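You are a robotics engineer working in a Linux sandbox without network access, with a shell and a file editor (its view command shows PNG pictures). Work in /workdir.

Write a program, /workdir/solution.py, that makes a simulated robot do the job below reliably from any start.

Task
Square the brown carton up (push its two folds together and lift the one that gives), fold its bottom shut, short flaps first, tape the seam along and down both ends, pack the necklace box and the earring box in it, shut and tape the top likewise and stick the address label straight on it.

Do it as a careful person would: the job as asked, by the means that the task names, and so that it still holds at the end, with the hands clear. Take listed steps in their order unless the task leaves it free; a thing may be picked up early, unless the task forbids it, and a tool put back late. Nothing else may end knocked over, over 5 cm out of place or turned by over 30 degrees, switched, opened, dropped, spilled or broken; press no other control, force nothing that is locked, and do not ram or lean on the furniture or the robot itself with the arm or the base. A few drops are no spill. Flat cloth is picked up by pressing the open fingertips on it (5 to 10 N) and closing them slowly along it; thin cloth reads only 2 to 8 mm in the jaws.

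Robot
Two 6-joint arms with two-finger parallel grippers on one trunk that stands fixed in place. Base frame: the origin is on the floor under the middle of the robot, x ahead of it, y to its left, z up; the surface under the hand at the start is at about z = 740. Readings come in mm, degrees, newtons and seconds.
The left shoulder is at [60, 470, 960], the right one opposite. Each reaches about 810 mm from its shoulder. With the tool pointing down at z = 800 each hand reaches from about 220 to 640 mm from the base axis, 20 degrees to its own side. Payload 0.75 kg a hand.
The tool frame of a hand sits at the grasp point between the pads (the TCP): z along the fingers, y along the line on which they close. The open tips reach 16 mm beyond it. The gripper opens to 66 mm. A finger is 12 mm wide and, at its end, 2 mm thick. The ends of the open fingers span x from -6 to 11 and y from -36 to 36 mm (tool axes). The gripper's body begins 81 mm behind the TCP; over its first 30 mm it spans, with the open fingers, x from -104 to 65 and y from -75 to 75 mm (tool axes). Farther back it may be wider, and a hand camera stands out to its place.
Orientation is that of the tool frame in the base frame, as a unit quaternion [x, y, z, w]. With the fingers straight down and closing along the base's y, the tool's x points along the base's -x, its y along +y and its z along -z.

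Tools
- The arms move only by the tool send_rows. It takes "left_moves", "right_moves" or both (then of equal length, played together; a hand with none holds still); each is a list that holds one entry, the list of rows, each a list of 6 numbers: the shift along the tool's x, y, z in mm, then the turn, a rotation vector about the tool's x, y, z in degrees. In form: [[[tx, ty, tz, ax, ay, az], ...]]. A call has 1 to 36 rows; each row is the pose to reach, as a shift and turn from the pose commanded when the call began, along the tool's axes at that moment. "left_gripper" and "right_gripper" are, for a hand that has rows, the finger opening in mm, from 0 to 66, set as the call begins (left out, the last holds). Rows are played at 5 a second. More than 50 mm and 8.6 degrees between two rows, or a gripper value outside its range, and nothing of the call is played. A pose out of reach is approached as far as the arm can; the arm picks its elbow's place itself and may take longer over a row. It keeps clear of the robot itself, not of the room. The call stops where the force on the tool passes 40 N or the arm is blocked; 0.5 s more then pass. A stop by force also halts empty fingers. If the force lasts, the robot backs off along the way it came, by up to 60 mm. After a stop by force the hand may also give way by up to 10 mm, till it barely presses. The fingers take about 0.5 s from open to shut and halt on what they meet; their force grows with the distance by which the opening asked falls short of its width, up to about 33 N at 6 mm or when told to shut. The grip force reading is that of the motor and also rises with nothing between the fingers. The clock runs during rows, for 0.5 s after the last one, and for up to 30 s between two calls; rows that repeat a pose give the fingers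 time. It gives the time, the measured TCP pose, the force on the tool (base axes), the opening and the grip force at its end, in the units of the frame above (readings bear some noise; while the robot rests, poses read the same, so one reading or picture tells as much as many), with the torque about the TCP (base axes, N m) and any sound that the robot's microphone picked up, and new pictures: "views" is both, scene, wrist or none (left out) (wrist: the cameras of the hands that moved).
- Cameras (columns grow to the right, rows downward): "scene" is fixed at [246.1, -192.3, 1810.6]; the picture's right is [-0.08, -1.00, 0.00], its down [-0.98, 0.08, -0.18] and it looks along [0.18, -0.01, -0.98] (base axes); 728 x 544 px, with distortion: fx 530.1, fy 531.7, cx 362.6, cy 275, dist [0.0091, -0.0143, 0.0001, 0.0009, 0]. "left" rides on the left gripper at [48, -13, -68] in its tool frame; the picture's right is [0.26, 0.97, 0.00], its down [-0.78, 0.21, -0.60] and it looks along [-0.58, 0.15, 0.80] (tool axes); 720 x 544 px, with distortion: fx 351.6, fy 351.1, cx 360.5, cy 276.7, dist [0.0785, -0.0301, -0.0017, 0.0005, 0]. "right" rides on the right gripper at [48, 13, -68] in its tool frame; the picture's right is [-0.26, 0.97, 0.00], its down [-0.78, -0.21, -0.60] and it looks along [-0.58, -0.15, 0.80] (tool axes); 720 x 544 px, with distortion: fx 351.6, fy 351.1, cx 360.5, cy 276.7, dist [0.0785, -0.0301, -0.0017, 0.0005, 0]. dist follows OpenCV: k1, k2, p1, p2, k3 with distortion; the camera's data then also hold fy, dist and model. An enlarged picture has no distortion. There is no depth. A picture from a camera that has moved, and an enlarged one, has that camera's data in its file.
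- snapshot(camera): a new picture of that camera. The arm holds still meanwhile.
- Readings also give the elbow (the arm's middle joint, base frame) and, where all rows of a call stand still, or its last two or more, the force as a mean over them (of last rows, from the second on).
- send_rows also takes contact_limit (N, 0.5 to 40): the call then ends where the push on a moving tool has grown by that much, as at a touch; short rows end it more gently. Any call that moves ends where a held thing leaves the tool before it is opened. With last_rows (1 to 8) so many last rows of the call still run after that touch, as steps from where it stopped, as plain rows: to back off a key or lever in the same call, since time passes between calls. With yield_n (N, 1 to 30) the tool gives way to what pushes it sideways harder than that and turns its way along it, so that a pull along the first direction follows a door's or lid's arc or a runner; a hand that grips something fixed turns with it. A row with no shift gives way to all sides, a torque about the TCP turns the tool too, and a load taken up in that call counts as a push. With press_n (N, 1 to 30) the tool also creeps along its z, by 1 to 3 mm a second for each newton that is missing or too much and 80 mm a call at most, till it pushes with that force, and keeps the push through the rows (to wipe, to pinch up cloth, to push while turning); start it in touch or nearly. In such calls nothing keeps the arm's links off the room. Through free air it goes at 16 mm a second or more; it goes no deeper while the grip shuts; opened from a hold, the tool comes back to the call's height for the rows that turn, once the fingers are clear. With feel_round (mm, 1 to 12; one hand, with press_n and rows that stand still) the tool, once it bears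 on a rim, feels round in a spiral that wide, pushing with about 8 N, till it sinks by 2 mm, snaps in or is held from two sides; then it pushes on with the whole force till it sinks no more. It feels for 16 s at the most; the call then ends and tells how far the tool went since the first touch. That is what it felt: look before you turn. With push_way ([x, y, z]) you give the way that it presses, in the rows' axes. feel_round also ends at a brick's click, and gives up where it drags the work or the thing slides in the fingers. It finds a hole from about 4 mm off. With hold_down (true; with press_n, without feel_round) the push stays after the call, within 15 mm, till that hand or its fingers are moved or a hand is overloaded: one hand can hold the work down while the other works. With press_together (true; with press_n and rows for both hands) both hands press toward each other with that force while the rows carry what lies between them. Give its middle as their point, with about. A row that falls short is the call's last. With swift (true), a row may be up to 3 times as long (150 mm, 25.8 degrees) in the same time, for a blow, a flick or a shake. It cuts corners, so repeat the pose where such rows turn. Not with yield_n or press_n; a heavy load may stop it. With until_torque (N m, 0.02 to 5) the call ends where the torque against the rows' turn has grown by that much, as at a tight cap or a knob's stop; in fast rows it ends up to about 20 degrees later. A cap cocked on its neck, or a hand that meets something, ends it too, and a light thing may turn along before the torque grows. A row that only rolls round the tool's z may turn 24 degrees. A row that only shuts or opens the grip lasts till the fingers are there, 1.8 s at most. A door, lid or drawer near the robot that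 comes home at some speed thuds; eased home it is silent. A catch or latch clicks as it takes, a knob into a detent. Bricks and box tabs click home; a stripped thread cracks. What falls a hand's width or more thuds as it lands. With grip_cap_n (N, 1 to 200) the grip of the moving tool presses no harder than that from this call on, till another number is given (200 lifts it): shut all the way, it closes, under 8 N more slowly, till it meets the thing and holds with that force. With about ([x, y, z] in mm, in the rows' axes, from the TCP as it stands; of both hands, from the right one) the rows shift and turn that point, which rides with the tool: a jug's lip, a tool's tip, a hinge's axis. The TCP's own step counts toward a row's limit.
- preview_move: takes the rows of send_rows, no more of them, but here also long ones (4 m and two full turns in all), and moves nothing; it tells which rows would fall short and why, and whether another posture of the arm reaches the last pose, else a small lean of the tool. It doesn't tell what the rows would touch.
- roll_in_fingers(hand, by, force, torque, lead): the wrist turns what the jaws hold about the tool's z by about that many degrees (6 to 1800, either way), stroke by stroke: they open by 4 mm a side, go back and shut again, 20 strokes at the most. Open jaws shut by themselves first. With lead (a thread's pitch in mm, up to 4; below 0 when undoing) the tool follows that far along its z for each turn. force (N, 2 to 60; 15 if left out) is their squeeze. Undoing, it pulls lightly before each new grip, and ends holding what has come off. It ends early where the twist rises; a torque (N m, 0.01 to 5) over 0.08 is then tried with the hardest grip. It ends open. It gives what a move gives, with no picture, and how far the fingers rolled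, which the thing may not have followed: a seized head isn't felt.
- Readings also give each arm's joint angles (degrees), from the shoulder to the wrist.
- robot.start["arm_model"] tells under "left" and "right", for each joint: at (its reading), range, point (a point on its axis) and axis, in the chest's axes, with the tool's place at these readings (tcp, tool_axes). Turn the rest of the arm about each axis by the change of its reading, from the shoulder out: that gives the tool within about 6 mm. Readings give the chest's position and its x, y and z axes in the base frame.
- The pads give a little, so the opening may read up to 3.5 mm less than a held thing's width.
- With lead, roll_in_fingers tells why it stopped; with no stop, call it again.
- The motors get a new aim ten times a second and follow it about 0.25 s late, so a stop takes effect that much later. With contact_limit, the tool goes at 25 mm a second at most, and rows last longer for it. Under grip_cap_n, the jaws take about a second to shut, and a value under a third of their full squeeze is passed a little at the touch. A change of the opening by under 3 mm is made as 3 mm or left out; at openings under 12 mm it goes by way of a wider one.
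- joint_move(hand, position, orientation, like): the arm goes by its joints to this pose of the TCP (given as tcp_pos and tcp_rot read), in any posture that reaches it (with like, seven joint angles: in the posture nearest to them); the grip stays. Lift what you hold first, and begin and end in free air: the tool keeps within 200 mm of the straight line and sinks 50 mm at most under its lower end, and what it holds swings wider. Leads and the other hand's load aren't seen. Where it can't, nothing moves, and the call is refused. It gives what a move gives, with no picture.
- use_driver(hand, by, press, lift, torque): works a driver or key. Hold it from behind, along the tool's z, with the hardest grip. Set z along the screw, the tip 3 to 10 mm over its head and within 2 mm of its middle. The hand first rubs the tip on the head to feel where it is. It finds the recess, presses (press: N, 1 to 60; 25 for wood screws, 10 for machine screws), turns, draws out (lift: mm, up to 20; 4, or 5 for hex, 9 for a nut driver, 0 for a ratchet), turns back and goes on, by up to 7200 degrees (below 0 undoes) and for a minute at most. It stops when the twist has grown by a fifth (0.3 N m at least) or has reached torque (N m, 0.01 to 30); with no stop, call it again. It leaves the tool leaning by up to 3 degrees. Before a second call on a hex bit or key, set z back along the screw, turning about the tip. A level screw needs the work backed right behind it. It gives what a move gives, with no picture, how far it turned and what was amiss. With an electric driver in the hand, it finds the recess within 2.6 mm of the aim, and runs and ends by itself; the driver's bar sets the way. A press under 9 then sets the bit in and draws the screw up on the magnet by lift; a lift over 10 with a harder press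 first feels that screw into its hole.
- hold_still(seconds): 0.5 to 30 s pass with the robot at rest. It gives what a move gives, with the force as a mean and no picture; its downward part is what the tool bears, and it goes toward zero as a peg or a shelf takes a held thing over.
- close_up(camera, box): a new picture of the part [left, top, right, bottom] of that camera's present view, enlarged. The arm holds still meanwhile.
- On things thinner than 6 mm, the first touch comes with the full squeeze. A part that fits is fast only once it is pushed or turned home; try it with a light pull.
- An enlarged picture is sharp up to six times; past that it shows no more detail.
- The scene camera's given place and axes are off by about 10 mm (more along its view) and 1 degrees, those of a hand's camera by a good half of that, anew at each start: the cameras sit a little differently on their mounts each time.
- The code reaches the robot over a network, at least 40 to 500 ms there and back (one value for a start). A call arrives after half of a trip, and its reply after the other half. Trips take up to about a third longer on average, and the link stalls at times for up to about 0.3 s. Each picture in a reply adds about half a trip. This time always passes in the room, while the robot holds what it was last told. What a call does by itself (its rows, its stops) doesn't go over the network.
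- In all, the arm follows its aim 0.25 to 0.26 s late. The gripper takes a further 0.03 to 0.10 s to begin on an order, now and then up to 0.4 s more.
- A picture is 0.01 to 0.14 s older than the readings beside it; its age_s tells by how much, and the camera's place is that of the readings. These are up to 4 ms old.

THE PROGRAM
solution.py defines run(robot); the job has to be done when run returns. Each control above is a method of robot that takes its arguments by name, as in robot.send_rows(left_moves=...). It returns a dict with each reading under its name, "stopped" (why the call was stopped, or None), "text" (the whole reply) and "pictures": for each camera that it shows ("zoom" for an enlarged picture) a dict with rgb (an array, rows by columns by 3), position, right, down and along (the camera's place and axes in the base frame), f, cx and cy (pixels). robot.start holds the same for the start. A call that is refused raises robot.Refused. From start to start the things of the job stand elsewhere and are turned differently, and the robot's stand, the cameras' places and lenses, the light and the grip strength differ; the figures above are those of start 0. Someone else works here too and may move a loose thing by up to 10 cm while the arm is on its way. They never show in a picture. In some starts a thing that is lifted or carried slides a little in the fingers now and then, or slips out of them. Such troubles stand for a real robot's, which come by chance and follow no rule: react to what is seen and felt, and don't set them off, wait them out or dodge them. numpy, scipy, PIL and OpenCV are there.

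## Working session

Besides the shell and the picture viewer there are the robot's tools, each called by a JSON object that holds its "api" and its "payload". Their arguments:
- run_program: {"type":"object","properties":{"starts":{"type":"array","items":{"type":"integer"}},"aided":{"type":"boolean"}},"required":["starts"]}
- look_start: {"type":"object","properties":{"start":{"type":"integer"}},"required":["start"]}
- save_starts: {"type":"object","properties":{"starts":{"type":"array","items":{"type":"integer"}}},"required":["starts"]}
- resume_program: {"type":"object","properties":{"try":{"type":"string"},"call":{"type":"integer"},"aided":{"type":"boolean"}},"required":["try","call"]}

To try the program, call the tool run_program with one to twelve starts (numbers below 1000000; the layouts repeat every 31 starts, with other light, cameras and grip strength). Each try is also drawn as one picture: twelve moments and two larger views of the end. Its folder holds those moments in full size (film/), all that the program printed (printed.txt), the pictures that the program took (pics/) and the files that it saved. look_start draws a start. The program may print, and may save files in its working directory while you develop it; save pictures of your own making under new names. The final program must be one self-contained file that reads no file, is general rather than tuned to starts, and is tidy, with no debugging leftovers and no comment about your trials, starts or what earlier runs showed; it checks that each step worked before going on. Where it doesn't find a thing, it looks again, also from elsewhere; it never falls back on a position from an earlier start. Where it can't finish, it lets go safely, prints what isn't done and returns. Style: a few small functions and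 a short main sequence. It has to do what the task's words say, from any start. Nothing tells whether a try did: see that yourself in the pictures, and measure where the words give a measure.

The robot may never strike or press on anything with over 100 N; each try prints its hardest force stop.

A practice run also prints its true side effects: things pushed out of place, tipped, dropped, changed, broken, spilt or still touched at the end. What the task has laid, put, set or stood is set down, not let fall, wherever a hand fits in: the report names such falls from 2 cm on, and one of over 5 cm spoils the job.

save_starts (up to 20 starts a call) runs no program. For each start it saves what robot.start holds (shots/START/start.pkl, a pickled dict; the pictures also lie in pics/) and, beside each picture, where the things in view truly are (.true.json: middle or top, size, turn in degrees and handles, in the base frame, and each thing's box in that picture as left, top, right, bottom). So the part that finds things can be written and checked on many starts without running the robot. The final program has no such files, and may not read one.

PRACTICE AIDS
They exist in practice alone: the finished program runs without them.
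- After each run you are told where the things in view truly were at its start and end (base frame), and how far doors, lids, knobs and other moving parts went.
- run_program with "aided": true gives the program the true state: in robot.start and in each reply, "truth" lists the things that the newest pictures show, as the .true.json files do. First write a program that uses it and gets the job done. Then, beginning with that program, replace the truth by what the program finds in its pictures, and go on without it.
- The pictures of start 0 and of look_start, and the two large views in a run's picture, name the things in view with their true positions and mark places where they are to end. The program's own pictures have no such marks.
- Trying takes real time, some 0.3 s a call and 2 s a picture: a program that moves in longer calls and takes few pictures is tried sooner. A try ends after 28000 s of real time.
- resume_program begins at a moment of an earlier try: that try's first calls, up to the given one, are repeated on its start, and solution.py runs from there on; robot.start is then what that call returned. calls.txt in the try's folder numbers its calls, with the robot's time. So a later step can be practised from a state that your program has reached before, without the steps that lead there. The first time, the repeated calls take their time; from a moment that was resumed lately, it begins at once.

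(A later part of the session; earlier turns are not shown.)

```bash
cd /workdir && cat src/s3_room.py src/s4_calib.py
```

```text
# ---------------------------------------------------------------- keeping clear of things

class Box:
    def __init__(self, centre, R, size):
        self.centre, self.R, self.half = np.asarray(centre, float), R, np.asarray(size, float) / 2

    @property
    def yaw(self):
        return heading(self.R[:, 0])

    def at(self, x, y, z):
        return self.centre + self.R @ [x, y, z]

    def but(self, **changes):
        new = copy.copy(self)
        vars(new).update(changes)
        return new

    def moved(self, p, R):
        return self.but(centre=p + R @ self.centre, R=R @ self.R)

    def seen_from(self, p, R):
        return self.moved(-R.T @ p, R.T)

    def grown(self, by):
        return self.but(half=self.half + by)

    def spots(self, shares):
        return self.centre + (shares * self.half) @ self.R.T

    def skin(self, step=1e3):
        """Points on its surface; without a step, its corners."""
        grid = np.stack(np.meshgrid(*[np.linspace(-1, 1, int(2 * h / step) + 2) for h in self.half]), -1).reshape(-1, 3)
        return self.spots(grid[np.abs(grid).max(1) > .999])


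def span(low, high):
    return Box(np.add(low, high) / 2, np.eye(3), np.abs(np.subtract(high, low)))


def rod(a, b, width):
    return Box((a + b) / 2, frame(b - a, np.array([.1, .2, 1])), (width, width, norm(b - a)))


def gaps(points, boxes, radii=0):
    """How far balls round the points keep from each box."""
    local = points @ np.hstack([box.R for box in boxes]) - np.concatenate([box.centre @ box.R for box in boxes])
    beyond = (np.abs(local) - np.concatenate([box.half for box in boxes])).reshape(len(points), -1, 3)
    outside = np.maximum(beyond, 0)
    depth = np.minimum(np.maximum(np.maximum(beyond[..., 0], beyond[..., 1]), beyond[..., 2]), 0)
    return (np.sqrt(np.einsum('ijk,ijk->ij', outside, outside)) + depth - np.reshape(radii, (-1, 1))).min(0)


PLATFORM = span((-400, -650, 633), (175, 650, 835))
GRIPPER = [span((-22, -75, -103), (22, 75, -81)), span((-104, -22, -111), (-22, 22, -96)),
           span((-125, -22, -145), (-22, 22, -111)), span((22, -24, -92), (65, 24, -66)),
           span((-32, -32, -200), (32, 32, -103))]
GRIPPER_SKIN = np.vstack([box.skin(14) for box in GRIPPER])
FINGER = np.linspace(np.linspace([(-1, 0, 16), (-1, 2, 16)], [(9, 0, 16), (9, 2, 16)], 3),
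                     np.linspace([(-34, 4, -62), (-34, 33, -62)], [(31, 4, -62), (31, 33, -62)], 3), 8).reshape(-1, 3)
SWEEP = np.array([10, 9, 7, 3.5, 3.5, 2.5])


def arm_boxes(hand, q, opening):
    p, R, _, points = chain(hand, q)
    w = opening / 2
    fingers = [span((-34, -w - 33, -81), (31, w + 33, -25)), span((-17, -w - 17, -25), (20, w + 17, 16))]
    return [box.moved(p, R) for box in GRIPPER + fingers] + [rod(*points[2:4], 76), rod(*points[1:3], 80)]


def clearances(hand, q, opening, room, load=None, touching=False):
    """How far the arm and its load keep from each box. Touching, the fingertips may go somewhat into them."""
    p, R, _, points = chain(hand, q)
    finger = FINGER + Y * opening / 2
    slack = -18 * np.clip((finger[:, 2] + 50) / 66, 0, 1) * touching
    hard = GRIPPER_SKIN if load is None else np.vstack([GRIPPER_SKIN, load])
    links = np.vstack([np.linspace(points[3], points[2], 9), np.linspace(points[2], points[1], 7)[1:5]])
    balls = np.vstack([p + np.vstack([finger, finger * [1, -1, 1], hard]) @ R.T, links])
    return gaps(balls, room, np.r_[slack, slack, np.zeros(len(hard)), np.full(len(links), 42)])


def trace(hand, poses, q):
    """Joint angles through the poses, from q on, or None where the arm can't follow smoothly."""
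    way = []
    for last, pose in zip(poses[:1] + poses, poses):
        parts = 1 + int(angle_between(last[1], pose[1]) / 15)
        for k in range(1, parts + 1):
            new = inverse(hand, pose if k == parts else between(last, pose, k / parts), q)
            if joint_margin(new) < 2 or new[4] * np.sign(q[4]) < 12 or np.abs(new - q).max() > 60:
                return None
            q = new
        way.append(q)
    return way


class Plan:
    """Of the options (key: poses) for a hand, the one that leaves most room. Rooms: one for all poses, or one each."""

    def __init__(self, hand, options, opening, rooms, load=None, bar=-25, cost=lambda *key: 0):
        self.hand, self.opening, self.score, self.joints = hand, opening, bar, None
        for key, poses in options.items():
            for first in postures(hand, *poses[0][:2]):
                way = trace(hand, poses, first)
                score = self.rate(way, rooms if isinstance(rooms[0], list) else [rooms] * len(poses), load, cost(*key))
                if score > self.score:
                    self.score, self.key, self.poses, self.joints = score, key, poses, way
        if self.joints is None:
            raise NoWay(f'the {hand} hand has no room to work')

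    def rate(self, way, rooms, load, cost):
        if way is None:
            return -np.inf
        cost += max(max(0, 20 - joint_margin(q)) * .6 + max(0, 25 - abs(q[4])) * .5 for q in way)
        cost += .03 * np.abs(np.diff(way, axis=0)).sum() + .02 * abs(way[0][3])
        score = 30 - cost
        for q, room in list(zip(way, rooms))[::-1]:
            if score > self.score:
                score = min(score, clearances(self.hand, q, self.opening, room, load, True).min() - cost)
        return score

    def boxes(self):
        return [box for q in self.joints for box in arm_boxes(self.hand, q, self.opening)]


def route(hand, a, b, opening, room, load=None):
    """Joint angles to pass on a free way from a to b."""
    ends = [(q, clearances(hand, q, opening, room, load) - 3) for q in (a, b)]

    def free(u, v):
        for t in sorted(np.linspace(0, 1, int(np.abs(v - u) @ SWEEP / 30) + 2)[1:], key=lambda t: abs(t - .6)):
            q = u + (v - u) * t
            need = np.minimum(25, np.minimum(*(gap + np.abs(q - end) @ SWEEP * .04 for end, gap in ends)))
            if (clearances(hand, q, opening, room, load) < need).any():
                return False
        return True

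    def raised(q, by):
        up = inverse(hand, shifted(forward(hand, q), by * Z), q)
        if joint_margin(up) > 2 and np.abs(up - q).max() < 60:
            return up
        return np.clip(q - [0, by / 8, 0, 0, 0, 0], LOWEST + 2, HIGHEST - 2)

    for via in [[]] + [[raised(q, by) for q in qs] for by in (60, 130, 220) for qs in ((a,), (b,), (a, b))]:
        if all(free(u, v) for u, v in zip([a] + via, via + [b])):
            return via + [b]
    way = random_route(a, b, free)
    if way is None:
        raise NoWay(f'the {hand} arm has no free way')
    short = []
    while len(way) > 1:
        way = way[next(i for i in range(len(way) - 1, 0, -1) if i == 1 or free(way[0], way[i])):]
        short.append(way[0])
    return short


def random_route(a, b, free):
    """Grow trees of free steps from both ends till they meet."""
    rng, trees = np.random.default_rng(0), ([[a]], [[b]])

    def nearest(tree, q):
        return min(tree, key=lambda way: np.abs(way[-1] - q) @ SWEEP)

    for k in range(1500):
        aim = a + (b - a) * rng.random() + rng.normal([0, -15, 0, 0, 0, 0], [25, 25, 25, 40, 35, 40])
        aim = np.clip(aim, LOWEST + 3, HIGHEST - 3)
        way = nearest(trees[k % 2], aim)
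        step = aim - way[-1]
        q = way[-1] + step * min(1, rng.choice([60, 200, 500]) / (np.abs(step) @ SWEEP))
        if free(way[-1], q):
            trees[k % 2].append(way + [q])
            rest = nearest(trees[1 - k % 2], q)
            if free(q, rest[-1]):
                return (way + [q] + rest[::-1])[::1 - 2 * (k % 2)]
    return None


def bulk(arm):
    """An arm and what it holds, as boxes in the room."""
    return arm_boxes(arm.hand, arm.goal, arm.opening) + [box.moved(*arm.aim) for box in arm.cargo()]


def skin(boxes, step=20):
    return np.vstack([box.skin(step) for box in boxes])


def travel(bot, hand, q, room, opening=None):
    """Take an arm to q, clear of the room and of the other arm."""
    arm, room = bot.arms[hand], room + bulk(bot.arms[other(hand)])
    load = skin(arm.cargo()) if arm.held else None
    for via in route(hand, arm.goal, q, arm.opening if opening is None else opening, room, load):
        bot.swing({hand: via}, None if opening is None else {hand: opening})
    if np.abs(arm.q - q).max() > 12:
        bot.jump(hand, q)


def rise(bot, hands, height):
    """Lift hands straight up, or also toward their shoulders as far as their reach asks."""
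    def above(arm):
        home = unit((shoulder(arm.hand) - arm.aim[0]) * [1, 1, 0])
        poses = [shifted(arm.aim, Z * height + home * back) for back in range(0, 96, 12)]
        return next((pose for pose in poses if joint_margin(inverse(arm.hand, pose, arm.goal)) > 4), arm.aim)

    bot.follow({hand: [above(bot.arms[hand])] for hand in hands}, speed=12)


# ---------------------------------------------------------------- calibration on the leaflet

PARKED = {'left': np.array([-10., -25, 110, 0, 90, 0]), 'right': np.array([-25., -25, 110, 0, 90, 0])}
GLANCES = {'right': [((280, -480, 1160), -50), ((470, -480, 1160), 100), ((280, 50, 1040), 150),
                     ((280, 50, 1160), 50), ((280, -80, 1040), -50)],
           'left': [((470, 120, 1040), 0), ((380, 120, 1160), -100), ((280, -150, 1160), -100),
                    ((470, -20, 940), 0), ((280, -20, 1160), 150)]}
ERROR_SPREAD = np.array([1, .6, .6, 2, 2, 3, 8, 8, 8, .5, .5] * 2 + [15, 15, 15, 1.2, 1.2, 1.2, 150, 15, .05])


def camera_mount(hand):
    s = SIDE[hand]
    return np.array([48, -13 * s, -68]), frame([-.58, .15 * s, .8], np.array([-.78, .21 * s, -.6]))


def eye_pose(hand, place, target, roll=0, dip=12):
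    """Tool pose that puts the hand's camera at the place, with the target so many degrees above its axis."""
    offset, mount = camera_mount(hand)
    R = frame(np.subtract(target, place), Z) @ rz(roll) @ rx(-dip) @ mount.T
    return place - R @ offset, R


def leaflet_axes(yaw=0, slope=30):
    return rz(yaw) @ ry(slope) @ frame(X, -Z)


def match_spots(a, b, spots):
    """Where spots of one grey picture lie in another that is nearly aligned with it."""
    def peak(before, at, after):
        return .5 * (before - after) / min(before - 2 * at + after, -1e-9)

    found = []
    for x, y in spots:
        fit = cv2.matchTemplate(b[y - 15:y + 16, x - 15:x + 16], a[y - 11:y + 12, x - 11:x + 12], cv2.TM_CCOEFF_NORMED)
        j, i = np.unravel_index(fit.argmax(), fit.shape)
        if fit[j, i] > .9 and 0 < min(i, j) and max(i, j) < 8:
            found.append([(x, y), (x + i - 4 + peak(*fit[j, i - 1:i + 2]), y + j - 4 + peak(*fit[j - 1:j + 2, i]))])
    return np.array(found, float).reshape(-1, 2, 2).transpose(1, 0, 2)


def match_leaflet(first, view, leaflet):
    """Pixels of the same spots of the leaflet in two views, or None."""
    size = np.array([760, 520])
    grid = np.dstack(np.meshgrid(*map(np.arange, size))).astype(float)

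    def place(xy):
        return leaflet[0] + (xy - size / 2) @ leaflet[1][:, :2].T

    def flat(source, xy):
        return cv2.cvtColor(source.sample(place(xy)), cv2.COLOR_RGB2GRAY)

    def mapping(here, there, within):
        H, good = cv2.findHomography(here, there, cv2.RANSAC, within) if len(here) >= 15 else (None, None)
        return (H, good.ravel() > 0) if H is not None and good.sum() >= 15 else (None, None)

    a, sift = flat(first, grid), cv2.SIFT_create(contrastThreshold=.02)
    (keys_a, marks_a), (keys_b, marks_b) = (sift.detectAndCompute(image, None) for image in (a, flat(view, grid)))
    if min(len(keys_a), len(keys_b)) < 20:
        return None
    pairs = [m for m, second in cv2.BFMatcher().knnMatch(marks_a, marks_b, 2) if m.distance < .8 * second.distance]
    H, _ = mapping(np.array([keys_a[m.queryIdx].pt for m in pairs]), np.array([keys_b[m.trainIdx].pt for m in pairs]), 2)
    spots = cv2.goodFeaturesToTrack(a, 300, .02, 9).reshape(-1, 2).astype(int)
    spots = spots[((spots >= 16) & (spots < size - 16)).all(1)]
    for _ in range(2):
        if H is None:
            return None
        b = flat(view, cv2.perspectiveTransform(grid, H))
        here, there = match_spots(*(cv2.GaussianBlur(image, (0, 0), 1) for image in (a, b)), spots)
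        there = cv2.perspectiveTransform(there[None], H)[0] if len(there) else there
        H, good = mapping(here, there, .7)
    return None if H is None else (first.pixels(place(here[good])), view.pixels(place(there[good])))


def fit_errors(first, matches, middle):
    """Joint offsets and camera errors for each camera, the leaflet's plane, and the miss that remains in pixels."""
    def errors(x):
        return {'left': (x[:6], x[6:11]), 'right': (x[11:17], x[17:22]), 'scene': (None, x[22:28])}

    def spots(x, pixels):
        normal = leaflet_axes(x[29], 30 + x[30])[:, 2]
        return first.on_plane(pixels, middle + x[28] * X, normal, first.corrected(*errors(x)[first.camera]))

    def misses(scaled):
        x = scaled * ERROR_SPREAD
        return np.concatenate([(view.pixels(spots(x, here), view.corrected(*errors(x)[view.camera])) - there).ravel()
                               for view, here, there in matches] + [scaled])

    rough = least_squares(misses, np.zeros(len(ERROR_SPREAD)), max_nfev=15)
    fit = least_squares(misses, rough.x, loss='soft_l1', f_scale=.5, max_nfev=15)
    x = fit.x * ERROR_SPREAD
    points = spots(x, np.vstack([here for _, here, _ in matches]))
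    return errors(x), (np.median(points, 0), leaflet_axes(x[29], 30 + x[30])), np.median(np.abs(fit.fun))


def calibrate(bot):
    """Look at the leaflet from many postures to learn how joints and cameras truly stand. Gives its bulk."""
    leaflet, matches = (np.array([740., -200, 870]), leaflet_axes()), []

    def glance(hand, place, roll, dip=12):
        for q in postures(hand, *eye_pose(hand, place, leaflet[0], roll, dip))[:1]:
            if joint_margin(q) > 2:
                bot.swing({hand: q})
                return bot.view(hand)
        return None

    def add(view):
        match = view and match_leaflet(first, view, leaflet)
        matches.extend([(view, *match)] if match else [])

    bot.swing(PARKED)
    first = glance('right', (300, -250, 1040), 0, 20)
    for hand, glances in GLANCES.items():
        for place, roll in glances:
            add(glance(hand, place, roll))
            if len(matches) == 2:
                leaflet = fit_errors(first, matches, leaflet[0])[1]
        bot.swing({hand: PARKED[hand]})
    add(bot.view('scene', bot.view().box_round(Box(*leaflet, (440, 320, 0)).skin())))
    cameras = [view.camera for view, _, _ in matches]
    if min(cameras.count('left'), cameras.count('right'), 3 * cameras.count('scene')) < 3:
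        raise Trouble('the leaflet was not seen well enough to calibrate the cameras')
    errors, leaflet, miss = fit_errors(first, matches, leaflet[0])
    if miss > .8:
        raise Trouble('the views of the leaflet do not agree')
    for hand, arm in bot.arms.items():
        change = errors[hand][0] - arm.offsets
        arm.q, arm.goal, (arm.offsets, arm.mount) = arm.q + change, arm.goal + change, errors[hand]
    bot.scene_error = errors['scene'][1]
    point, axes = leaflet
    return Box(point + axes[:, 1] * (TABLE + 133 - point[2]) / axes[2, 1], axes, (500, 305, 10))
```

```bash
cd /workdir && cat src/s5_vision.py src/s6_things.py
```

```text
# ---------------------------------------------------------------- fitting a thing's sketch to pictures

DIRECTIONS = 12
COLOURS = ['ribbed', 'teal', 'pink', 'red', 'white', 'brown']
CUBE_EDGES = np.array([[np.roll([(-1, a, b), (1, a, b)], k, 1) for a in (-1, 1) for b in (-1, 1)] for k in range(3)])


def ramp(value, low, high):
    return np.clip((value - low) / (high - low), 0, 1)


def colour_maps(rgb):
    """For each pixel, from 0 to 1, how well it has each of the colours."""
    image = cv2.GaussianBlur(rgb.astype(np.float32), (0, 0), 1) + 4
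    top = image.max(2)
    r, g, b = np.moveaxis(image, 2, 0) / top
    grey = ramp(np.minimum(np.minimum(r, g), b), .62, .76)
    pink = ramp(r + b - 2 * g, .03, .1) * ramp(r - b, -.1, -.03) * ramp(b, .5, .6) * ramp(top, 90, 130)
    return {'teal': ramp(g - r, .1, .25) * ramp(g, .72, .82), 'pink': pink, 'white': grey * ramp(top, 130, 180) * (1 - pink),
            'red': ramp(r - g, .45, .55) * ramp(g - b, .22, .14),
            'brown': ramp(r - b, .17, .27) * ramp(g - b, .05, .11) * ramp(r - g, .5, .4)}


def edge_maps(rgb):
    """For each pixel, from 0 to 1, how clearly an edge runs there in each direction; last, a ribbed edge of card."""
    r, g, b = np.moveaxis(np.log(cv2.GaussianBlur(rgb.astype(np.float32), (0, 0), .8) + 15), 2, 0)
    image = cv2.merge([(r + g + b) / 3, 2 * (r - g), 1.5 * (g - b)])
    across, down = (cv2.Sobel(image, cv2.CV_32F, i, 1 - i, scale=1 / 8) for i in (1, 0))
    x, y = np.meshgrid(*[np.arange(-7, 8)] * 2)
    maps = []
    for angle in np.arange(DIRECTIONS) * 180 / DIRECTIONS:
        c, s = float(cos(angle)), float(sin(angle))
        kernel = np.exp(-(x * c + y * s) ** 2 / 24 - (y * c - x * s) ** 2 / .5)
        kernel = np.where(kernel > .13, kernel, 0)[np.ix_(kernel.max(1) > .13, kernel.max(0) > .13)]
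        slope = cv2.filter2D(cv2.addWeighted(down, c, across, -s, 0), -1, kernel / kernel.sum())
        maps.append(np.sqrt(cv2.transform(slope * slope, np.ones((1, 3)))))
    strongest = cv2.dilate(np.max(maps, 0), np.ones((5, 5))) + .006
    ribbed = ramp(np.sqrt(np.abs(cv2.cornerMinEigenVal(r, 7))), .04, .18)
    return [(strength / strongest) ** 2 for strength in maps] + [ribbed]


def covered(view, boxes=()):
    """Mask of the pixels that the arms and these boxes take, or that show nothing."""
    shapes = [box.skin(60) for box in boxes]
    for hand, (q, opening) in view.arms.items():
        p, R = forward(hand, q)
        shapes += [p + (FINGER + Y * opening / 2) * [1.05, side, 1] @ R.T for side in (1, -1)]
        if hand != view.camera:
            parts = arm_boxes(hand, q, opening)
            shapes += [box.grown(8).skin(60) for box in parts[:5]] + [box.grown(22).skin(60) for box in parts[7:]]
    mask = (view.rgb.max(2) == 0).astype(np.uint8)
    for points in shapes:
        points = points[(points - view.eye[0]) @ view.eye[1][:, 2] > 8]
        if len(points) > 2:
            cv2.fillConvexPoly(mask, cv2.convexHull(view.pixels(points).astype(np.int32)), 1)
    mask[[0, -1]] = mask[:, [0, -1]] = 1
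    return cv2.dilate(mask, np.ones((9, 9))) > 0


class Evidence:
    """A view as maps that speak for (above 0) or against (below 0) an edge or a colour at each pixel."""

    def __init__(self, view, hiding=()):
        self.view, self.open, self.stacks = view, ~covered(view, hiding), {}
        colours = colour_maps(view.rgb)
        self.edges, self.colours = [e * 1.5 - .3 for e in edge_maps(view.rgb)], [2 * colours[c] - 1 for c in COLOURS[1:]]

    def maps(self, slack):
        """All maps, with their edges widened by so many pixels."""
        if slack not in self.stacks:
            wide = [cv2.dilate(edges, np.ones((2 * slack + 1,) * 2)) for edges in self.edges]
            if slack:
                wide = [edges - max(0, cv2.mean(edges, self.open.view(np.uint8))[0]) for edges in wide]
            self.stacks[slack] = (np.array(wide + self.colours, np.float32) * self.open).ravel()
        return self.stacks[slack]

    def seen_from(self, p, R):
        """The same, with its camera given in another frame."""
        new = copy.copy(self)
        new.view = copy.copy(self.view)
        new.view.eye = R.T @ (self.view.eye[0] - p), R.T @ self.view.eye[1]
        return new


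class Sketch:
    """A thing's look: solids that may hide its other parts, its edges, and patches (points, colour, weight)."""

    def __init__(self, solids, lines, patches, step=6):
        starts, ends = np.array(lines, float).transpose(1, 0, 2)
        lengths = np.linalg.norm(ends - starts, axis=1)
        counts = 1 + (lengths / step).astype(int)
        line = np.repeat(np.arange(len(counts)), counts)
        ways = ((ends - starts) / lengths[:, None])[line]
        along = np.concatenate([np.arange(.5, count) for count in counts]) * (lengths / counts)[line]
        rows = [np.c_[starts[line] + ways * along[:, None], ways, np.tile([-1, 1], (len(line), 1))]]
        rows = np.vstack(rows + [np.c_[points, np.tile([0, 0, 0, COLOURS.index(colour), weight * len(line) / len(points)], (len(points), 1))]
                                 for points, colour, weight in patches])
        self.solids, self.points, self.ways = solids, rows[:, :3], rows[:, 3:6]
        self.colours, self.weights = rows[:, 6].astype(int), rows[:, 7]

    def moved(self, p, R):
        new = copy.copy(self)
        new.points, new.ways, new.solids = p + self.points @ R.T, self.ways @ R.T, [box.moved(p, R) for box in self.solids]
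        return new

    def marks(self, view, place, most=9999):
        """The points that face the view with the thing at a place (x, y, yaw): where, their map and their weight."""
        R, origin = rz(place[2]), np.r_[place[:2], 0]
        keep = np.linspace(0, len(self.points) - 1, min(most, len(self.points))).astype(int)
        keep = keep[in_sight((view.eye[0] - origin) @ R, self.points[keep], self.solids)]
        points = origin + self.points[keep] @ R.T
        run = view.pixels(points + self.ways[keep] @ R.T) - view.pixels(points)
        direction = np.round(heading(run.T) * DIRECTIONS / 180).astype(int) % DIRECTIONS
        weights = self.weights[keep]
        return points, np.where(self.colours[keep] < 0, direction, DIRECTIONS + self.colours[keep]), weights


def box_lines(box):
    return box.spots(CUBE_EDGES[box.half > 2.5].reshape(-1, 2, 3)).tolist()


def ring(points):
    return list(zip(points, np.roll(points, 1, 0)))


def rectangle(x0, x1, y0, y1, z):
    return ring([(x0, y0, z), (x1, y0, z), (x1, y1, z), (x0, y1, z)])


def circle(x, y, z, radius, count=36):
    return np.array([(x + radius * cos(a), y + radius * sin(a), z) for a in np.arange(count) * 360 / count])


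def area(x0, x1, y0, y1, z, step=10):
    return np.array([(x, y, z) for x in np.linspace(x0, x1, int((x1 - x0) / step) + 2)
                     for y in np.linspace(y0, y1, int((y1 - y0) / step) + 2)])


def in_sight(eye, points, solids):
    free = np.ones(len(points), bool)
    for box in solids:
        start = box.R.T @ (points - box.centre).T
        way = (box.R.T @ (eye - box.centre))[:, None] - start + 1e-9
        middle, half = -start / way, np.abs(np.maximum(box.half - .3, .01)[:, None] / way)
        free &= np.maximum((middle - half).max(0), 0) > (middle + half).min(0)
    return free


def agreement(evidence, sketch, place, shifts=np.zeros((1, 2)), slack=0, most=9999):
    """For each shift of the place, the sum of what a view says for the sketch; and the weight of all that faces it."""
    view = evidence.view
    points, kinds, weights = sketch.marks(view, place, most)
    if not len(points):
        return np.zeros(len(shifts)), 1
    lens = view.eye[1] @ view.K.T
    seen, moves = ((points - view.eye[0]) @ lens).astype(np.float32), (shifts @ lens[:2]).astype(np.float32)
    u, v, depth = (seen[:, k] + moves[:, k, None] for k in range(3))
    (width, height), depth = view.size, np.maximum(depth, 1)
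    u, v = (np.clip(w / depth + .5, 0, size - 1).astype(np.int32) for w, size in ((u, width), (v, height)))
    maps = evidence.maps(min(int(slack * view.K[0, 0] / norm(view.eye[0] - points.mean(0))), 8))
    return maps[(kinds * height + v) * width + u] @ weights, np.abs(weights).sum() + 1e-9


def scan(evidences, sketch, place, reach, turn, step, turn_step, most=9999):
    """Scores on a grid of places round the given one, best first."""
    def grid(half, step):
        return np.arange(-int(half / step), int(half / step) + 1) * step

    shifts = np.array([(x, y) for x in grid(reach[0], step) for y in grid(reach[1], step)], float)
    rows = []
    for yaw in place[2] + grid(turn, turn_step):
        sums = [agreement(e, sketch, (*place[:2], yaw), shifts, step * .7, most) for e in evidences]
        score = sum(total for total, _ in sums) / sum(weight for _, weight in sums)
        rows.append(np.column_stack([place[:2] + shifts, np.full(len(shifts), yaw), score]))
    rows = np.vstack(rows)
    return rows[np.argsort(-rows[:, 3])]


def locate(evidences, sketch, place, reach, turn, step=5):
    """The place (x, y, yaw) within reach and turn of the given one where the sketch fits best, or is near and as good."""
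    def worth(row):
        return row[..., 3] - .04 * ramp(np.linalg.norm(row[..., :2] - place[:2], axis=-1), 12, 30)

    per_mm = np.degrees(1 / np.abs(sketch.points[:, :2] - sketch.points[:, :2].mean(0)).max()) * 1.3
    rows = scan(evidences, sketch, np.array(place, float), np.broadcast_to(reach, 2), turn, step, step * per_mm, 360)
    found = []
    while len(rows) and len(found) < 4:
        best = rows[worth(rows).argmax()]
        rows = rows[np.abs(rows[:, :3] - best[:3]) @ [1, 1, 1 / per_mm] > 3 * step]
        for half, fine in ((step, step / 3.5), (step / 3.4, .4)):
            best = scan(evidences, sketch, best[:3], (half, half), min(turn, half * per_mm), fine, fine * per_mm)[0]
        found.append(best)
    return max(found, key=worth)[:3]


def judge(evidences, sketch, place):
    """How well what is seen of the sketch fits, and what share of it is seen."""
    said, seen, whole = np.zeros(3)
    for evidence in evidences:
        total, weight = agreement(evidence, sketch, place)
        points, _, weights = sketch.marks(evidence.view, place)
        u, v = np.clip(evidence.view.pixels(points) + .5, 0, evidence.view.size - 1).astype(int).T
        said, seen, whole = said + total[0], seen + np.abs(weights) @ evidence.open[v, u], whole + weight
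    return said / max(seen, 1e-9), seen / whole * len(evidences)


# ---------------------------------------------------------------- the things of the job

LONG, WIDE, TALL, FLAP, CARD = 210, 150, 101, 75, 3.5
TOP, END = (TALL + CARD) / 2, LONG / 2 + CARD
SHORT_FLAPS, LONG_FLAPS = (0, 2), (1, 3)
ROLLER = np.array([141.5, -48.5, 0])


class Thing(Box):
    """Something with a level x axis. Its parts, as boxes, and its look are given in its own frame."""
    weight, middle, least_fit = 0, (0, 0, 0), .3

    @property
    def place(self):
        return np.r_[self.centre[:2], self.yaw]

    def placed(self, place, lift=0):
        return self.but(centre=np.r_[place[:2], self.centre[2] + lift], R=rz(place[2] - self.yaw) @ self.R)

    def boxes(self):
        return [part.moved(self.centre, self.R) for part in self.parts()]

    def sketch(self, *focus):
        home = self.placed((0, 0, 0))
        return self.look(*focus).moved(home.centre, home.R)

    def shaped(self, evidences):
        """The same, in the shape that fits the views best."""
        return self


class Item(Thing):
    """A small box to be packed, with its x along its length."""

    def __init__(self, name, size, colour):
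        super().__init__((0, 0, TABLE + size[2] / 2), np.eye(3), size)
        self.name, self.colour = name, colour

    def parts(self):
        return [span(-self.half, self.half)]

    def look(self):
        a, b, c = self.half - [5, 5, 0]
        return Sketch(self.parts(), box_lines(self.parts()[0]), [(area(-a, a, -b, b, c), self.colour, .7)], 4)


class Feeder(Thing):
    """The label feeder, with its origin in the middle of the label and its x from the label's free end inward."""
    name = 'label feeder'

    def __init__(self):
        super().__init__((0, 0, TABLE + 75), np.eye(3), (190, 120, 0))

    def parts(self):
        return [span((-21, -60, -75), (97, 60, 0)), span((-45, -30, -4), (-21, 30, 0))]

    def look(self):
        body = span((-12, -60, -75), (97, 60, -1))
        rim = np.vstack([area(0, 90, y, y + 16, 0) for y in (-54, 38)] + [area(54, 90, -30, 30, 0)])
        return Sketch([body], box_lines(body) + rectangle(-45, 45, -30, 30, 0) * 2,
                      [(area(-10, 40, -25, 25, 0), 'white', .2), (rim, 'white', -.2)], 4)


class Gun(Thing):
    """The tape gun on its side, with its x from the handle to the roller."""
    name, weight, middle = 'tape gun', 4.5, (10, 0, 0)

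    def __init__(self):
        super().__init__((0, 0, TABLE + 29), np.eye(3), (307, 125, 58))

    def parts(self):
        return [span((-153, -30, -17), (-27, -6, 17)), span((-14, -44, -29), (92, 61, 29)), span((90, -60, -29), (153, -20, 29))]

    def look(self):
        handle = span((-153, -30, -15), (-27, -6, 15))
        roll = [Box((39, 8.8, 1), rz(turn), (90, 52, 48)) for turn in (0, 60, 120)]
        rims = [(39, 8.8, 25, 52.5), (39, 8.8, -23, 52.5), (39, 8.8, 25, 36), (*ROLLER[:2], 25, 12, 12), (*ROLLER[:2], -25, 12, 12)]
        faces = [(-90 + x, -18 + 12 * cos(a), 15 * sin(a)) for x in range(-55, 56, 10) for a in (0, 90, 180, 270)]
        return Sketch([handle] + roll, box_lines(handle) + [line for rim in rims for line in ring(circle(*rim))],
                      [(np.array(faces), 'red', .3), (circle(39, 8.8, 25, 26), 'red', .15)], 4)


class Carton(Thing):
    """x runs along the seam and z out of the end that is in work. Sides 0 and 2 are the short walls, at +x and -x.

    shear is the angle between the walls; upper and lower are the flaps' angles at +z and -z, 0 when open, 90 when shut.
    """
    name, least_fit = 'carton', .15

    def __init__(self):
        super().__init__((0, 0, 0), rx(90), (LONG, WIDE, TALL + 2 * FLAP))
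        self.upper, self.lower, self.shear = (0, 0, 0, 0), (0, 0, 0, 0), 2

    @property
    def lying(self):
        return abs(self.R[2, 1]) > .7

    def folded(self, sides, angle):
        return self.but(upper=tuple(angle if side in sides else old for side, old in enumerate(self.upper)))

    def resting(self):
        """The same, on the table."""
        lowest = min(box.centre[2] - np.abs(box.R[2]) @ box.half for box in self.boxes())
        return self.placed(self.place, TABLE - lowest)

    def wall(self, side):
        """A wall's middle, its axes with x outward, and its width, in the carton's frame."""
        short, lean = side in SHORT_FLAPS, self.shear - 90
        axes = rz(90 * side + lean * short)
        inner = rz(90 * side) @ X * LONG / 2 if short else rz(90 * side + lean) @ X * WIDE / 2
        return inner + axes[:, 0] * CARD / 2, axes, WIDE if short else LONG

    def flap(self, side, angle, end=1):
        """A flap's hinge and its axes, x outward and z toward its free edge, in the carton's frame."""
        middle, axes, _ = self.wall(side)
        return middle + Z * end * (TALL / 2 - CARD * (side in SHORT_FLAPS)), axes @ rx(90 - 90 * end) @ ry(-angle)

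    def on_flap(self, side, angle, out, along, up):
        hinge, axes = self.flap(side, angle)
        return self.at(*hinge + axes @ [out, along, up])

    def plate(self, side, angle, end=1):
        hinge, axes = self.flap(side, angle, end)
        return Box(hinge + axes[:, 2] * FLAP / 2, axes, (CARD, self.wall(side)[2] - 6, FLAP))

    def parts(self):
        walls = [Box(*self.wall(side)[:2], (CARD, self.wall(side)[2], TALL - 2 * CARD * (side in SHORT_FLAPS))) for side in range(4)]
        return walls + [self.plate(side, angle, end) for end, angles in ((1, self.upper), (-1, self.lower))
                        for side, angle in enumerate(angles) if angle is not None]

    def look(self, side=None):
        """The whole carton, or one of its upper flaps."""
        parts = self.parts()
        shown = parts if side is None else [self.plate(side, self.upper[side])]
        spots, rim = np.array(list(itertools.product((-1, 1), (-.6, .6), (-.5, .5)))), np.linspace((0, -1, 1), (0, 1, 1), 20)
        return Sketch(parts, [line for box in shown for line in box_lines(box)],
                      [(np.vstack([box.spots(spots) for box in shown]), 'brown', .25),
                       (np.vstack([box.spots(rim) for box in shown[-8:]]), 'ribbed', .25 if side is None else .6)], 7)

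    def shaped(self, evidences):
        carton = self
        if max(self.upper + self.lower) < 30:
            shears = set(np.clip(self.shear + np.arange(-12, 13, 2), 2, 135))
            carton = max((self.but(shear=shear).resting() for shear in shears), key=lambda each: score(evidences, each))
        for side in range(0 if self.lying else 4):
            def worth(angle):
                sketch = carton.folded([side], angle).sketch(side)
                said = sum(agreement(evidence, sketch, self.place)[0][0] for evidence in evidences)
                return said / sketch.weights.sum() - .002 * abs(angle - self.upper[side])

            angles = np.clip(self.upper[side] + np.arange(-48, 49, 3), -45, 130 if side in SHORT_FLAPS else 92)
            carton = carton.folded([side], max(set(angles), key=worth))
        return carton


def score(evidences, thing):
    sketch = thing.sketch()
    sums = [agreement(evidence, sketch, thing.place) for evidence in evidences]
    return sum(total[0] for total, _ in sums) / sum(weight for _, weight in sums)


def fit(evidences, guess, reach, turn):
    """The thing near the guess, in place and shape, that fits the views best."""
    rough = guess.placed(locate(evidences, guess.sketch(), guess.place, reach, turn))
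    thing = rough.shaped(evidences)
    return thing if thing is rough else thing.placed(locate(evidences, thing.sketch(), thing.place, 5, 3))
```

```bash
cd /workdir && cat src/s7_senses.py src/s9_main.py src/dv_hooks.py src/dv_run.py
```

```text
# ---------------------------------------------------------------- knowing where things are

WATCH = {hand: postures(hand, *eye_pose(hand, np.array([215, 410 * s - 25, 1240]), (430, -70, 860), 0, 21))[0]
         for hand, s in SIDE.items()}
ITEMS = [Item('necklace box', (120, 50, 30), 'teal'), Item('earring box', (70, 50, 34), 'pink')]
SURROUNDINGS = [PLATFORM, span((175, -900, 640), (1100, 1100, TABLE)), span((745, -900, TABLE), (1100, 1100, 860))]


def table_edges(views):
    """x of the wooden table's front edge and y of its left edge: the last lines along which it gets much brighter."""
    def step(ahead, along, point):
        grid = np.array([[point(a, b) for b in along] for a in ahead], float)
        changes = []
        for view in views:
            colour = np.log(view.sample(grid) + 15.)
            colour[view.sample(grid, (~covered(view)).astype(np.uint8)) == 0] = np.nan
            changes.append(colour[4:] - colour[:-4])
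        changes = np.ma.masked_invalid(np.concatenate(changes, 1))
        change = np.ma.median(changes, 1).filled(0) @ [2, 0, -1] * ramp(changes.count(1).min(1), 0, 25)
        return ahead[np.flatnonzero(change >= change.max() * .45)[-1]]

    front = step(np.arange(196, 420, 3), range(-450, 150, 8), lambda x, y: (x, y, TABLE))
    return front, step(np.arange(520, 130, -3), range(front + 20, 800, 6), lambda y, x: (x, y, TABLE))


class Job:
    """The robot and what it knows of the things round it."""

    def __init__(self, robot):
        self.bot, self.things, self.fixed, self.packed = Bot(robot), {}, list(SURROUNDINGS), {}

    @property
    def carton(self):
        return self.things['carton']

    def room(self, *without):
        return self.fixed + [box for name, thing in self.things.items() if name not in without for box in thing.boxes()]

    def withdraw(self, hands=SIDE):
        """Take those of the hands that are free to where they watch the work."""
        for arm in map(self.bot.arms.get, hands):
            if not arm.busy and not arm.held and np.abs(arm.goal - WATCH[arm.hand]).max() > 2:
                travel(self.bot, arm.hand, WATCH[arm.hand], self.room())

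    def evidence(self, views, thing):
        top = skin(thing.boxes(), 1e3)[:, 2].max()
        hiding = [box for name, near in self.things.items() for box in near.boxes()
                  if name != thing.name and box.centre[2] > top]
        hiding += [box.moved(*arm.pose) for arm in self.bot.arms.values() for box in arm.cargo() if arm.held.name != thing.name]
        return [Evidence(view, hiding) for view in views]

    def look_at(self, thing):
        """Evidence from enlarged pictures of all cameras that have the thing in view."""
        corners, views = skin(thing.boxes(), 1e3), []
        margin = max(30, 125 - thing.half[0])
        region = np.vstack([corners + [x, y, 0] for x in (-margin, margin) for y in (-margin, margin)])
        for camera, view in self.bot.whole_views.items():
            if camera in SIDE:
                (p, R), (offset, mount), view = self.bot.arms[camera].pose, camera_mount(camera), copy.copy(view)
                view.eye = p + R @ offset, R @ mount
            pixels = view.pixels(skin(thing.boxes(), 30))
            if ((pixels > 0) & (pixels < view.size)).all(1).mean() > .2:
                views.append(self.bot.view(camera, view.box_round(region)))
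        return self.evidence(views, thing)

    def measure(self, *guesses):
        """Look for a thing round its guessed places and shapes, and keep the one that fits best."""
        for _ in range(3):
            evidences = self.look_at(guesses[0])
            thing = best_fit(evidences, guesses, 110, 35)
            if norm(thing.place[:2] - guesses[0].place[:2]) < 30:
                break
            guesses = [thing]
        quality, seen = judge(evidences, thing.sketch(), thing.place)
        if quality < thing.least_fit or seen < .4:
            raise Lost(f'the {thing.name} is not seen')
        self.things[thing.name] = thing
        return thing

    def peer(self, hand, target):
        """A picture from a hand that is held over the target, or as near as it gets."""
        home = unit((shoulder(hand) - target) * [1, 1, 0])
        options = {(back, roll): [eye_pose(hand, np.r_[(target + home * back)[:2], 1150], target, roll)]
                   for back in range(60, 400, 60) for roll in range(-150, 181, 30)}
        travel(self.bot, hand, Plan(hand, options, 66, self.room(), cost=lambda back, _: back / 12).joints[0], self.room())
        return self.bot.view(hand)

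    def search(self, *guesses, reach=200, turn=180):
        """Look for a thing all over the table; failing that, with each free hand from nearer by."""
        self.withdraw()
        views = [self.bot.view(camera) for camera in ('scene', *SIDE)]
        free = sorted((hand for hand, arm in self.bot.arms.items() if not arm.busy and not arm.held),
                      key=lambda hand: norm(shoulder(hand) - guesses[0].centre))
        for hand in [None] + free:
            if hand:
                self.withdraw()
                views += [self.peer(hand, guesses[0].centre), self.bot.view()]
            try:
                return self.measure(best_fit(self.evidence(views, guesses[0]), guesses, reach, turn))
            except Lost:
                pass
        raise Lost(f'the {guesses[0].name} was not found')

    def survey(self):
        self.withdraw()
        self.front, self.left_edge = table_edges([self.bot.view(camera) for camera in ('scene', *SIDE)])
        self.fixed.append(span((175, self.left_edge + 50, TABLE), (1100, 1100, 830)))
        self.search(Feeder().placed((570, self.left_edge - 170, 0)), turn=75)
        self.gun_home = self.search(Gun().placed((490, -480, 0)), turn=60)
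        for item in ITEMS:
            self.search(item.placed((self.front + 160, self.left_edge - 170, 0)), turn=90)
        self.search(Carton().resting().placed((470, -200, -90)))


def best_fit(evidences, guesses, reach, turn):
    return max((fit(evidences, guess, reach, turn) for guess in guesses), key=lambda thing: score(evidences, thing))


def engage(job, name, planner):
    """Take hands to the starts of their plans for a thing and look again. Gives the thing and the plans, fitted to it."""
    for _ in range(3):
        before = job.things[name]
        plans = planner(before)
        job.withdraw([hand for hand in SIDE if all(plan.hand != hand for plan in plans)])
        for plan in plans:
            travel(job.bot, plan.hand, plan.joints[0], job.room(), plan.opening)
        now = job.measure(before)
        if norm(now.place[:2] - before.place[:2]) < 12 and abs(now.yaw - before.yaw) < 4:
            turn = rz(now.yaw - before.yaw)
            for plan in plans:
                plan.poses = [(now.centre + turn @ (p - before.centre), turn @ R, *load) for p, R, *load in plan.poses]
            return now, *plans
    raise Trouble(f'the {name} does not keep still')


def together(job, plans, part, **pace):
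    job.bot.follow({plan.hand: plan.poses[part] for plan in plans}, **pace)


def leave(job, hands, *expected, height=70):
    """Take the hands away and see what has become of the thing."""
    rise(job.bot, hands, height)
    job.things[expected[0].name] = expected[0]
    job.withdraw()
    return job.measure(*expected)


# ---------------------------------------------------------------- the job

def until(job, done, action, *arguments, tries=3):
    """Repeat an action till its result is seen."""
    for _ in range(tries):
        if done():
            return
        action(job, *arguments)
    if not done():
        raise Trouble(f'{action.__name__.replace("_", " ")} did not work')


def get_ready(job):
    for hand in SIDE:
        job.bot.jump(hand)
    job.leaflet = calibrate(job.bot)
    job.fixed.append(job.leaflet)
    job.survey()


def make_room(job):
    clear_the_way(job, choose_places(job))


def square_carton(job):
    if job.carton.shear < 20:
        until(job, lambda: near(job.carton, job.squaring_place, 18, 7), drag_flat)
    until(job, lambda: abs(job.carton.shear - 90) < 12, square_up)


def work_place(job):
    return job.top_place if job.carton.lower[0] else job.bottom_place


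def bring_carton(job, place):
    until(job, lambda: not job.carton.lying, stand_up)
    until(job, lambda: near(job.carton, place, 30, 9), carry if job.carton.upper[3] < 30 else slide_shut, place)


def fold_flaps(job):
    bring_carton(job, work_place(job))
    until(job, lambda: min(job.carton.upper[::2]) > 50, fold_short_flaps)
    for side in SHORT_FLAPS:
        until(job, lambda: job.carton.upper[side] > 80, crimp, side)


def turn_carton(job):
    bring_carton(job, job.turning_place)
    turn_over(job)


def open_top(job):
    bring_carton(job, work_place(job))
    until(job, lambda: max(job.carton.upper[1::2]) < -7, spread_long_flaps)


STEPS = [('look round', get_ready), ('make room', make_room), ('square the carton', square_carton),
         ('fold the bottom', fold_flaps), ('tape the far half of the bottom', tape_far_half),
         ('tape the near half of the bottom', tape_near_half), ('put the gun down', lambda job: put_gun_down(job, job.gun_rest.place)),
         ('turn the carton over', turn_carton), ('open the top', open_top),
         ('pack the necklace box', lambda job: pack_item(job, 'necklace box', 1)),
         ('pack the earring box', lambda job: pack_item(job, 'earring box', -1)),
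         ('fold the top', fold_flaps), ('tape the far half of the top', tape_far_half),
         ('tape the near half of the top', tape_near_half), ('put the gun back', lambda job: put_gun_down(job, job.gun_home.place)),
         ('stick the label on', stick_label)]


def run(robot):
    job = Job(robot)
    for what, step in STEPS:
        step(job)
# ---- DEV HOOKS
import pickle, time, copy, traceback, os
np.set_printoptions(precision=1, suppress=True, linewidth=200)
class Log:
    def __init__(self, robot):
        self.robot = robot; self.start = robot.start; self.Refused = robot.Refused; self.n = 0; self.truth = {}; self.t = robot.start.get('t', 0); self.views = []
        self.took(robot.start)
    def took(self, r):
        if 'truth' in r: self.last = {t['name'].replace('brown carton ', ''): t for t in r['truth']}; self.truth.update(self.last)
        if r.get('t'): self.t = r['t']
    def __getattr__(self, name):
        def f(**kw):
            try: r = getattr(self.robot, name)(**kw)
            finally: self.n += 1
            self.took(r); self.reply = r
            if r.get('stopped'): print(f'  STOP {self.t:.0f}s call {self.n}', str(r['stopped'])[:90])
            if 'short' in r['text']: print(f'  SHORT {self.t:.0f}s call {self.n}', [l[:150] for l in r['text'].split('\n') if 'short' in l])
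            return r
        return f
_view = Bot.view
def _logged_view(self, camera='scene', box=None):
    v = _view(self, camera, box); log = self.robot
    if isinstance(log, Log):
        d = dict(vars(v)); d['rgb'] = None; d.update(truth=copy.deepcopy(getattr(log, 'last', {})), zoom=box is not None, call=log.n, tag=getattr(log, 'tag', ''), t=log.t)
        log.views.append(d); v.index = len(log.views)-1
    return v
Bot.view = _logged_view
def dump_views(log): pickle.dump(log.views, open('views.pkl', 'wb'))
# ---- DEV RUNNER
import sys
def freeze(o):
    if isinstance(o, (Box, Arm, View)): return {'__c': type(o).__name__, 'v': {k: freeze(v) for k, v in vars(o).items() if k != 'rgb'}}
    if isinstance(o, dict): return {k: freeze(v) for k, v in o.items()}
    if isinstance(o, list): return [freeze(v) for v in o]
    return copy.deepcopy(o)
def thaw(o):
    if isinstance(o, dict) and '__c' in o:
        c = globals()[o['__c']]; n = c.__new__(c); vars(n).update(thaw(o['v'])); return n
    if isinstance(o, dict): return {k: thaw(v) for k, v in o.items()}
    if isinstance(o, list): return [thaw(v) for v in o]
    return o
CPS = {}
def checkpoint(job, name):
    log = job.bot.robot
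    CPS[log.n] = (log.step, name, freeze({k: v for k, v in vars(job).items() if k != 'bot'}), freeze({k: v for k, v in vars(job.bot).items() if k not in ('robot', 'left', 'right')}))
def restore(job, run, call):
    cps = pickle.load(open(f'/workdir/runs/{run}/cps.pkl', 'rb')); step, name, j, b = cps[max(k for k in cps if k <= call)]
    vars(job).update(thaw(j)); vars(job.bot).update(thaw(b)); job.bot.left, job.bot.right = job.bot.arms.values()
    log = job.bot.robot; log.n = call
    r = log.start if 'left_tcp_pos' in log.start else log.hold_still(seconds=.5)
    for a in job.bot.arms.values(): a.read(r)
    if call not in cps:
        for h in SIDE: job.bot.jump(h)
    return step
TNAME = {'label feeder': 'address label', 'tape gun': 'red tape gun', 'carton': 'brown carton'}
def versus(thing, T):
    t = T.get(TNAME.get(thing.name, thing.name))
    if thing.name != 'carton':
        if t is None: return 'no truth'
        d = thing.place-np.r_[t['centre'][:2], t['yaw']+90*(thing.name != 'tape gun')]; d[2] = wrap(d[2], 180)
        return f'err {d}' + (f" tilt {t['tilt']}" if t['tilt'] else '')
    walls = [thing.at(*thing.wall(s)[0]) for s in range(4)]
    ds = [min((walls[s]-T[n]['centre'] for s in ss), key=norm) for n, ss in (('brown carton', (1, 3)), ('back wall', (1, 3)), ('left wall', (0, 2)), ('right wall', (0, 2))) if n in T]
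    up = ['-']*4
    for n, f in T.items():
        if n.endswith('flap'):
            s, e = min(((s, e) for s in range(4) for e in (1, -1)), key=lambda k: norm(thing.at(*thing.flap(k[0], 0, k[1])[0])-f['pivot']))
            if e == 1: up[s] = round(f['now'])
    return (f"err {np.mean(ds, 0) if ds else ''} yaw {wrap(thing.yaw-t['yaw'], 180) if t else 99:.1f} tilt {t and t['tilt']} shear {thing.shear}/{T.get('left wall', {}).get('now')}"
            f" flaps {[a if a is None else round(a) for a in thing.upper]}/{up}").replace("'", '')
def callers(skip=2):
    f = sys._getframe(skip); out = []
    while f and f.f_code.co_name != 'run':
        if f.f_code.co_name not in ('<lambda>', 'planner', '<listcomp>', 'wrapped', 'until', 'attempt'): out.append(f.f_code.co_name)
        f = f.f_back
    return out
LOG = []
def note(log, *words): LOG.append(f'{log.n} {log.t:.0f}s '+' '.join(str(w) for w in words))
_judge, _measure, _plan, _best_fit = judge, Job.measure, Plan.__init__, best_fit
FITS = []
def judge(evidences, sketch, place):
    global JUDGED; JUDGED = _judge(evidences, sketch, place); return JUDGED
def best_fit(evidences, guesses, reach, turn):
    r = _best_fit(evidences, guesses, reach, turn); FITS.append(([e.view.index for e in evidences], freeze(list(guesses)), freeze(r), reach, turn, callers())); return r
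def _logged_measure(self, *guesses):
    log = self.bot.robot; first = len(log.views)
    try: return _measure(self, *guesses)
    finally:
        T = {}
        for v in log.views[first:]: T.update(v['truth'])
        th = thaw(FITS[-1][2])
        note(log, f'  F{len(FITS)-1}', '<'.join(callers()[:2]), th.name[:6], th.place.round(), 'q%.2f s%.1f' % JUDGED, ''.join(v['camera'][0] for v in log.views[first:]), versus(th, T))
Job.measure = _logged_measure
def _logged_plan(self, *a, **k):
    _plan(self, *a, **k)
    note(THE_LOG, '    plan', next(c for c in callers() if c not in ('engage', 'push_plan', 'fold_plan')), self.hand[0], round(self.score), str(tuple(np.round(x).astype(int).tolist() for x in self.key if not isinstance(x, Box))).replace(' ', ''))
Plan.__init__ = _logged_plan
def wrapped(name):
    f = globals()[name]
    def wrapped(job, *a, **k):
        checkpoint(job, name); note(job.bot.robot, name.upper(), *[x for x in a if isinstance(x, (int, str))]); return f(job, *a, **k)
    wrapped.__name__ = name; globals()[name] = wrapped
for _n in 'drag_flat square_up stand_up carry slide_shut turn_over fold_short_flaps crimp spread_long_flaps shut_long_flaps grip_gun pick_item set_item_down'.split(): wrapped(_n)
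_roll = roll
def roll(job, *s, **k):
    r = _roll(job, *s, **k)
    if len(s[-1]) > 3 and any(len(x) > 4 for x in s): note(job.bot.robot, '    roll', s[-1][:2], 'rips', r, 'e', job.carton.R.T@(job.bot.right.pose[0]-job.bot.right.aim[0]))
    return r
_seat = see_gun_seat
def see_gun_seat(job):
    log = job.bot.robot; arm = job.bot.right
    try: _seat(job)
    finally:
        t = log.truth.get('red tape gun'); g = arm.held.moved(*arm.pose); d = arm.held.seen_from(GUN_HELD.centre, GUN_HELD.R)
        note(log, '  seat', d.centre, 'turn %.1f' % heading(d.R[[0, 2], 0]), 'q%.2f s%.1f' % JUDGED, t and f"err in gun {g.R.T@(g.centre-t['centre'])} truth {t['yaw']} {t['tilt']} {t['foot_top_z']}")
        FITS.append(([len(log.views)-k for k in (3, 2, 1)], freeze([GUN_HELD.moved(*arm.pose)]), freeze(g), 0, 0, ['seat']))
def run(robot):
    global THE_LOG
    log = THE_LOG = Log(robot); job = Job(log); first = restore(job, *RESUME) if RESUME else 0; t0 = time.time()
    try:
        for log.step in range(first, LAST):
            what, step = STEPS[log.step]; log.tag = what; checkpoint(job, what); note(log, '==', log.step, what)
            (attempt if RECOVER else lambda job, step: step(job))(job, step)
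        checkpoint(job, 'end'); print('ALL STEPS RAN')
    except Exception as e:
        print('FAILED', log.step, what, repr(e), [f'{f.name}:{f.lineno}' for f in traceback.extract_tb(e.__traceback__) if f.name not in ('wrapped', '<lambda>')][1:])
        for cam in ('scene', 'left', 'right'): job.bot.view(cam)
    finally:
        print('calls', log.n, 'robot s', round(log.t), 'real s', round(time.time()-t0), 'cpu', round(time.process_time()))
        dump_views(log); pickle.dump(CPS, open('cps.pkl', 'wb')); pickle.dump(FITS, open('fits.pkl', 'wb')); open('log.txt', 'w').write('\n'.join(LOG)+'\n')
```

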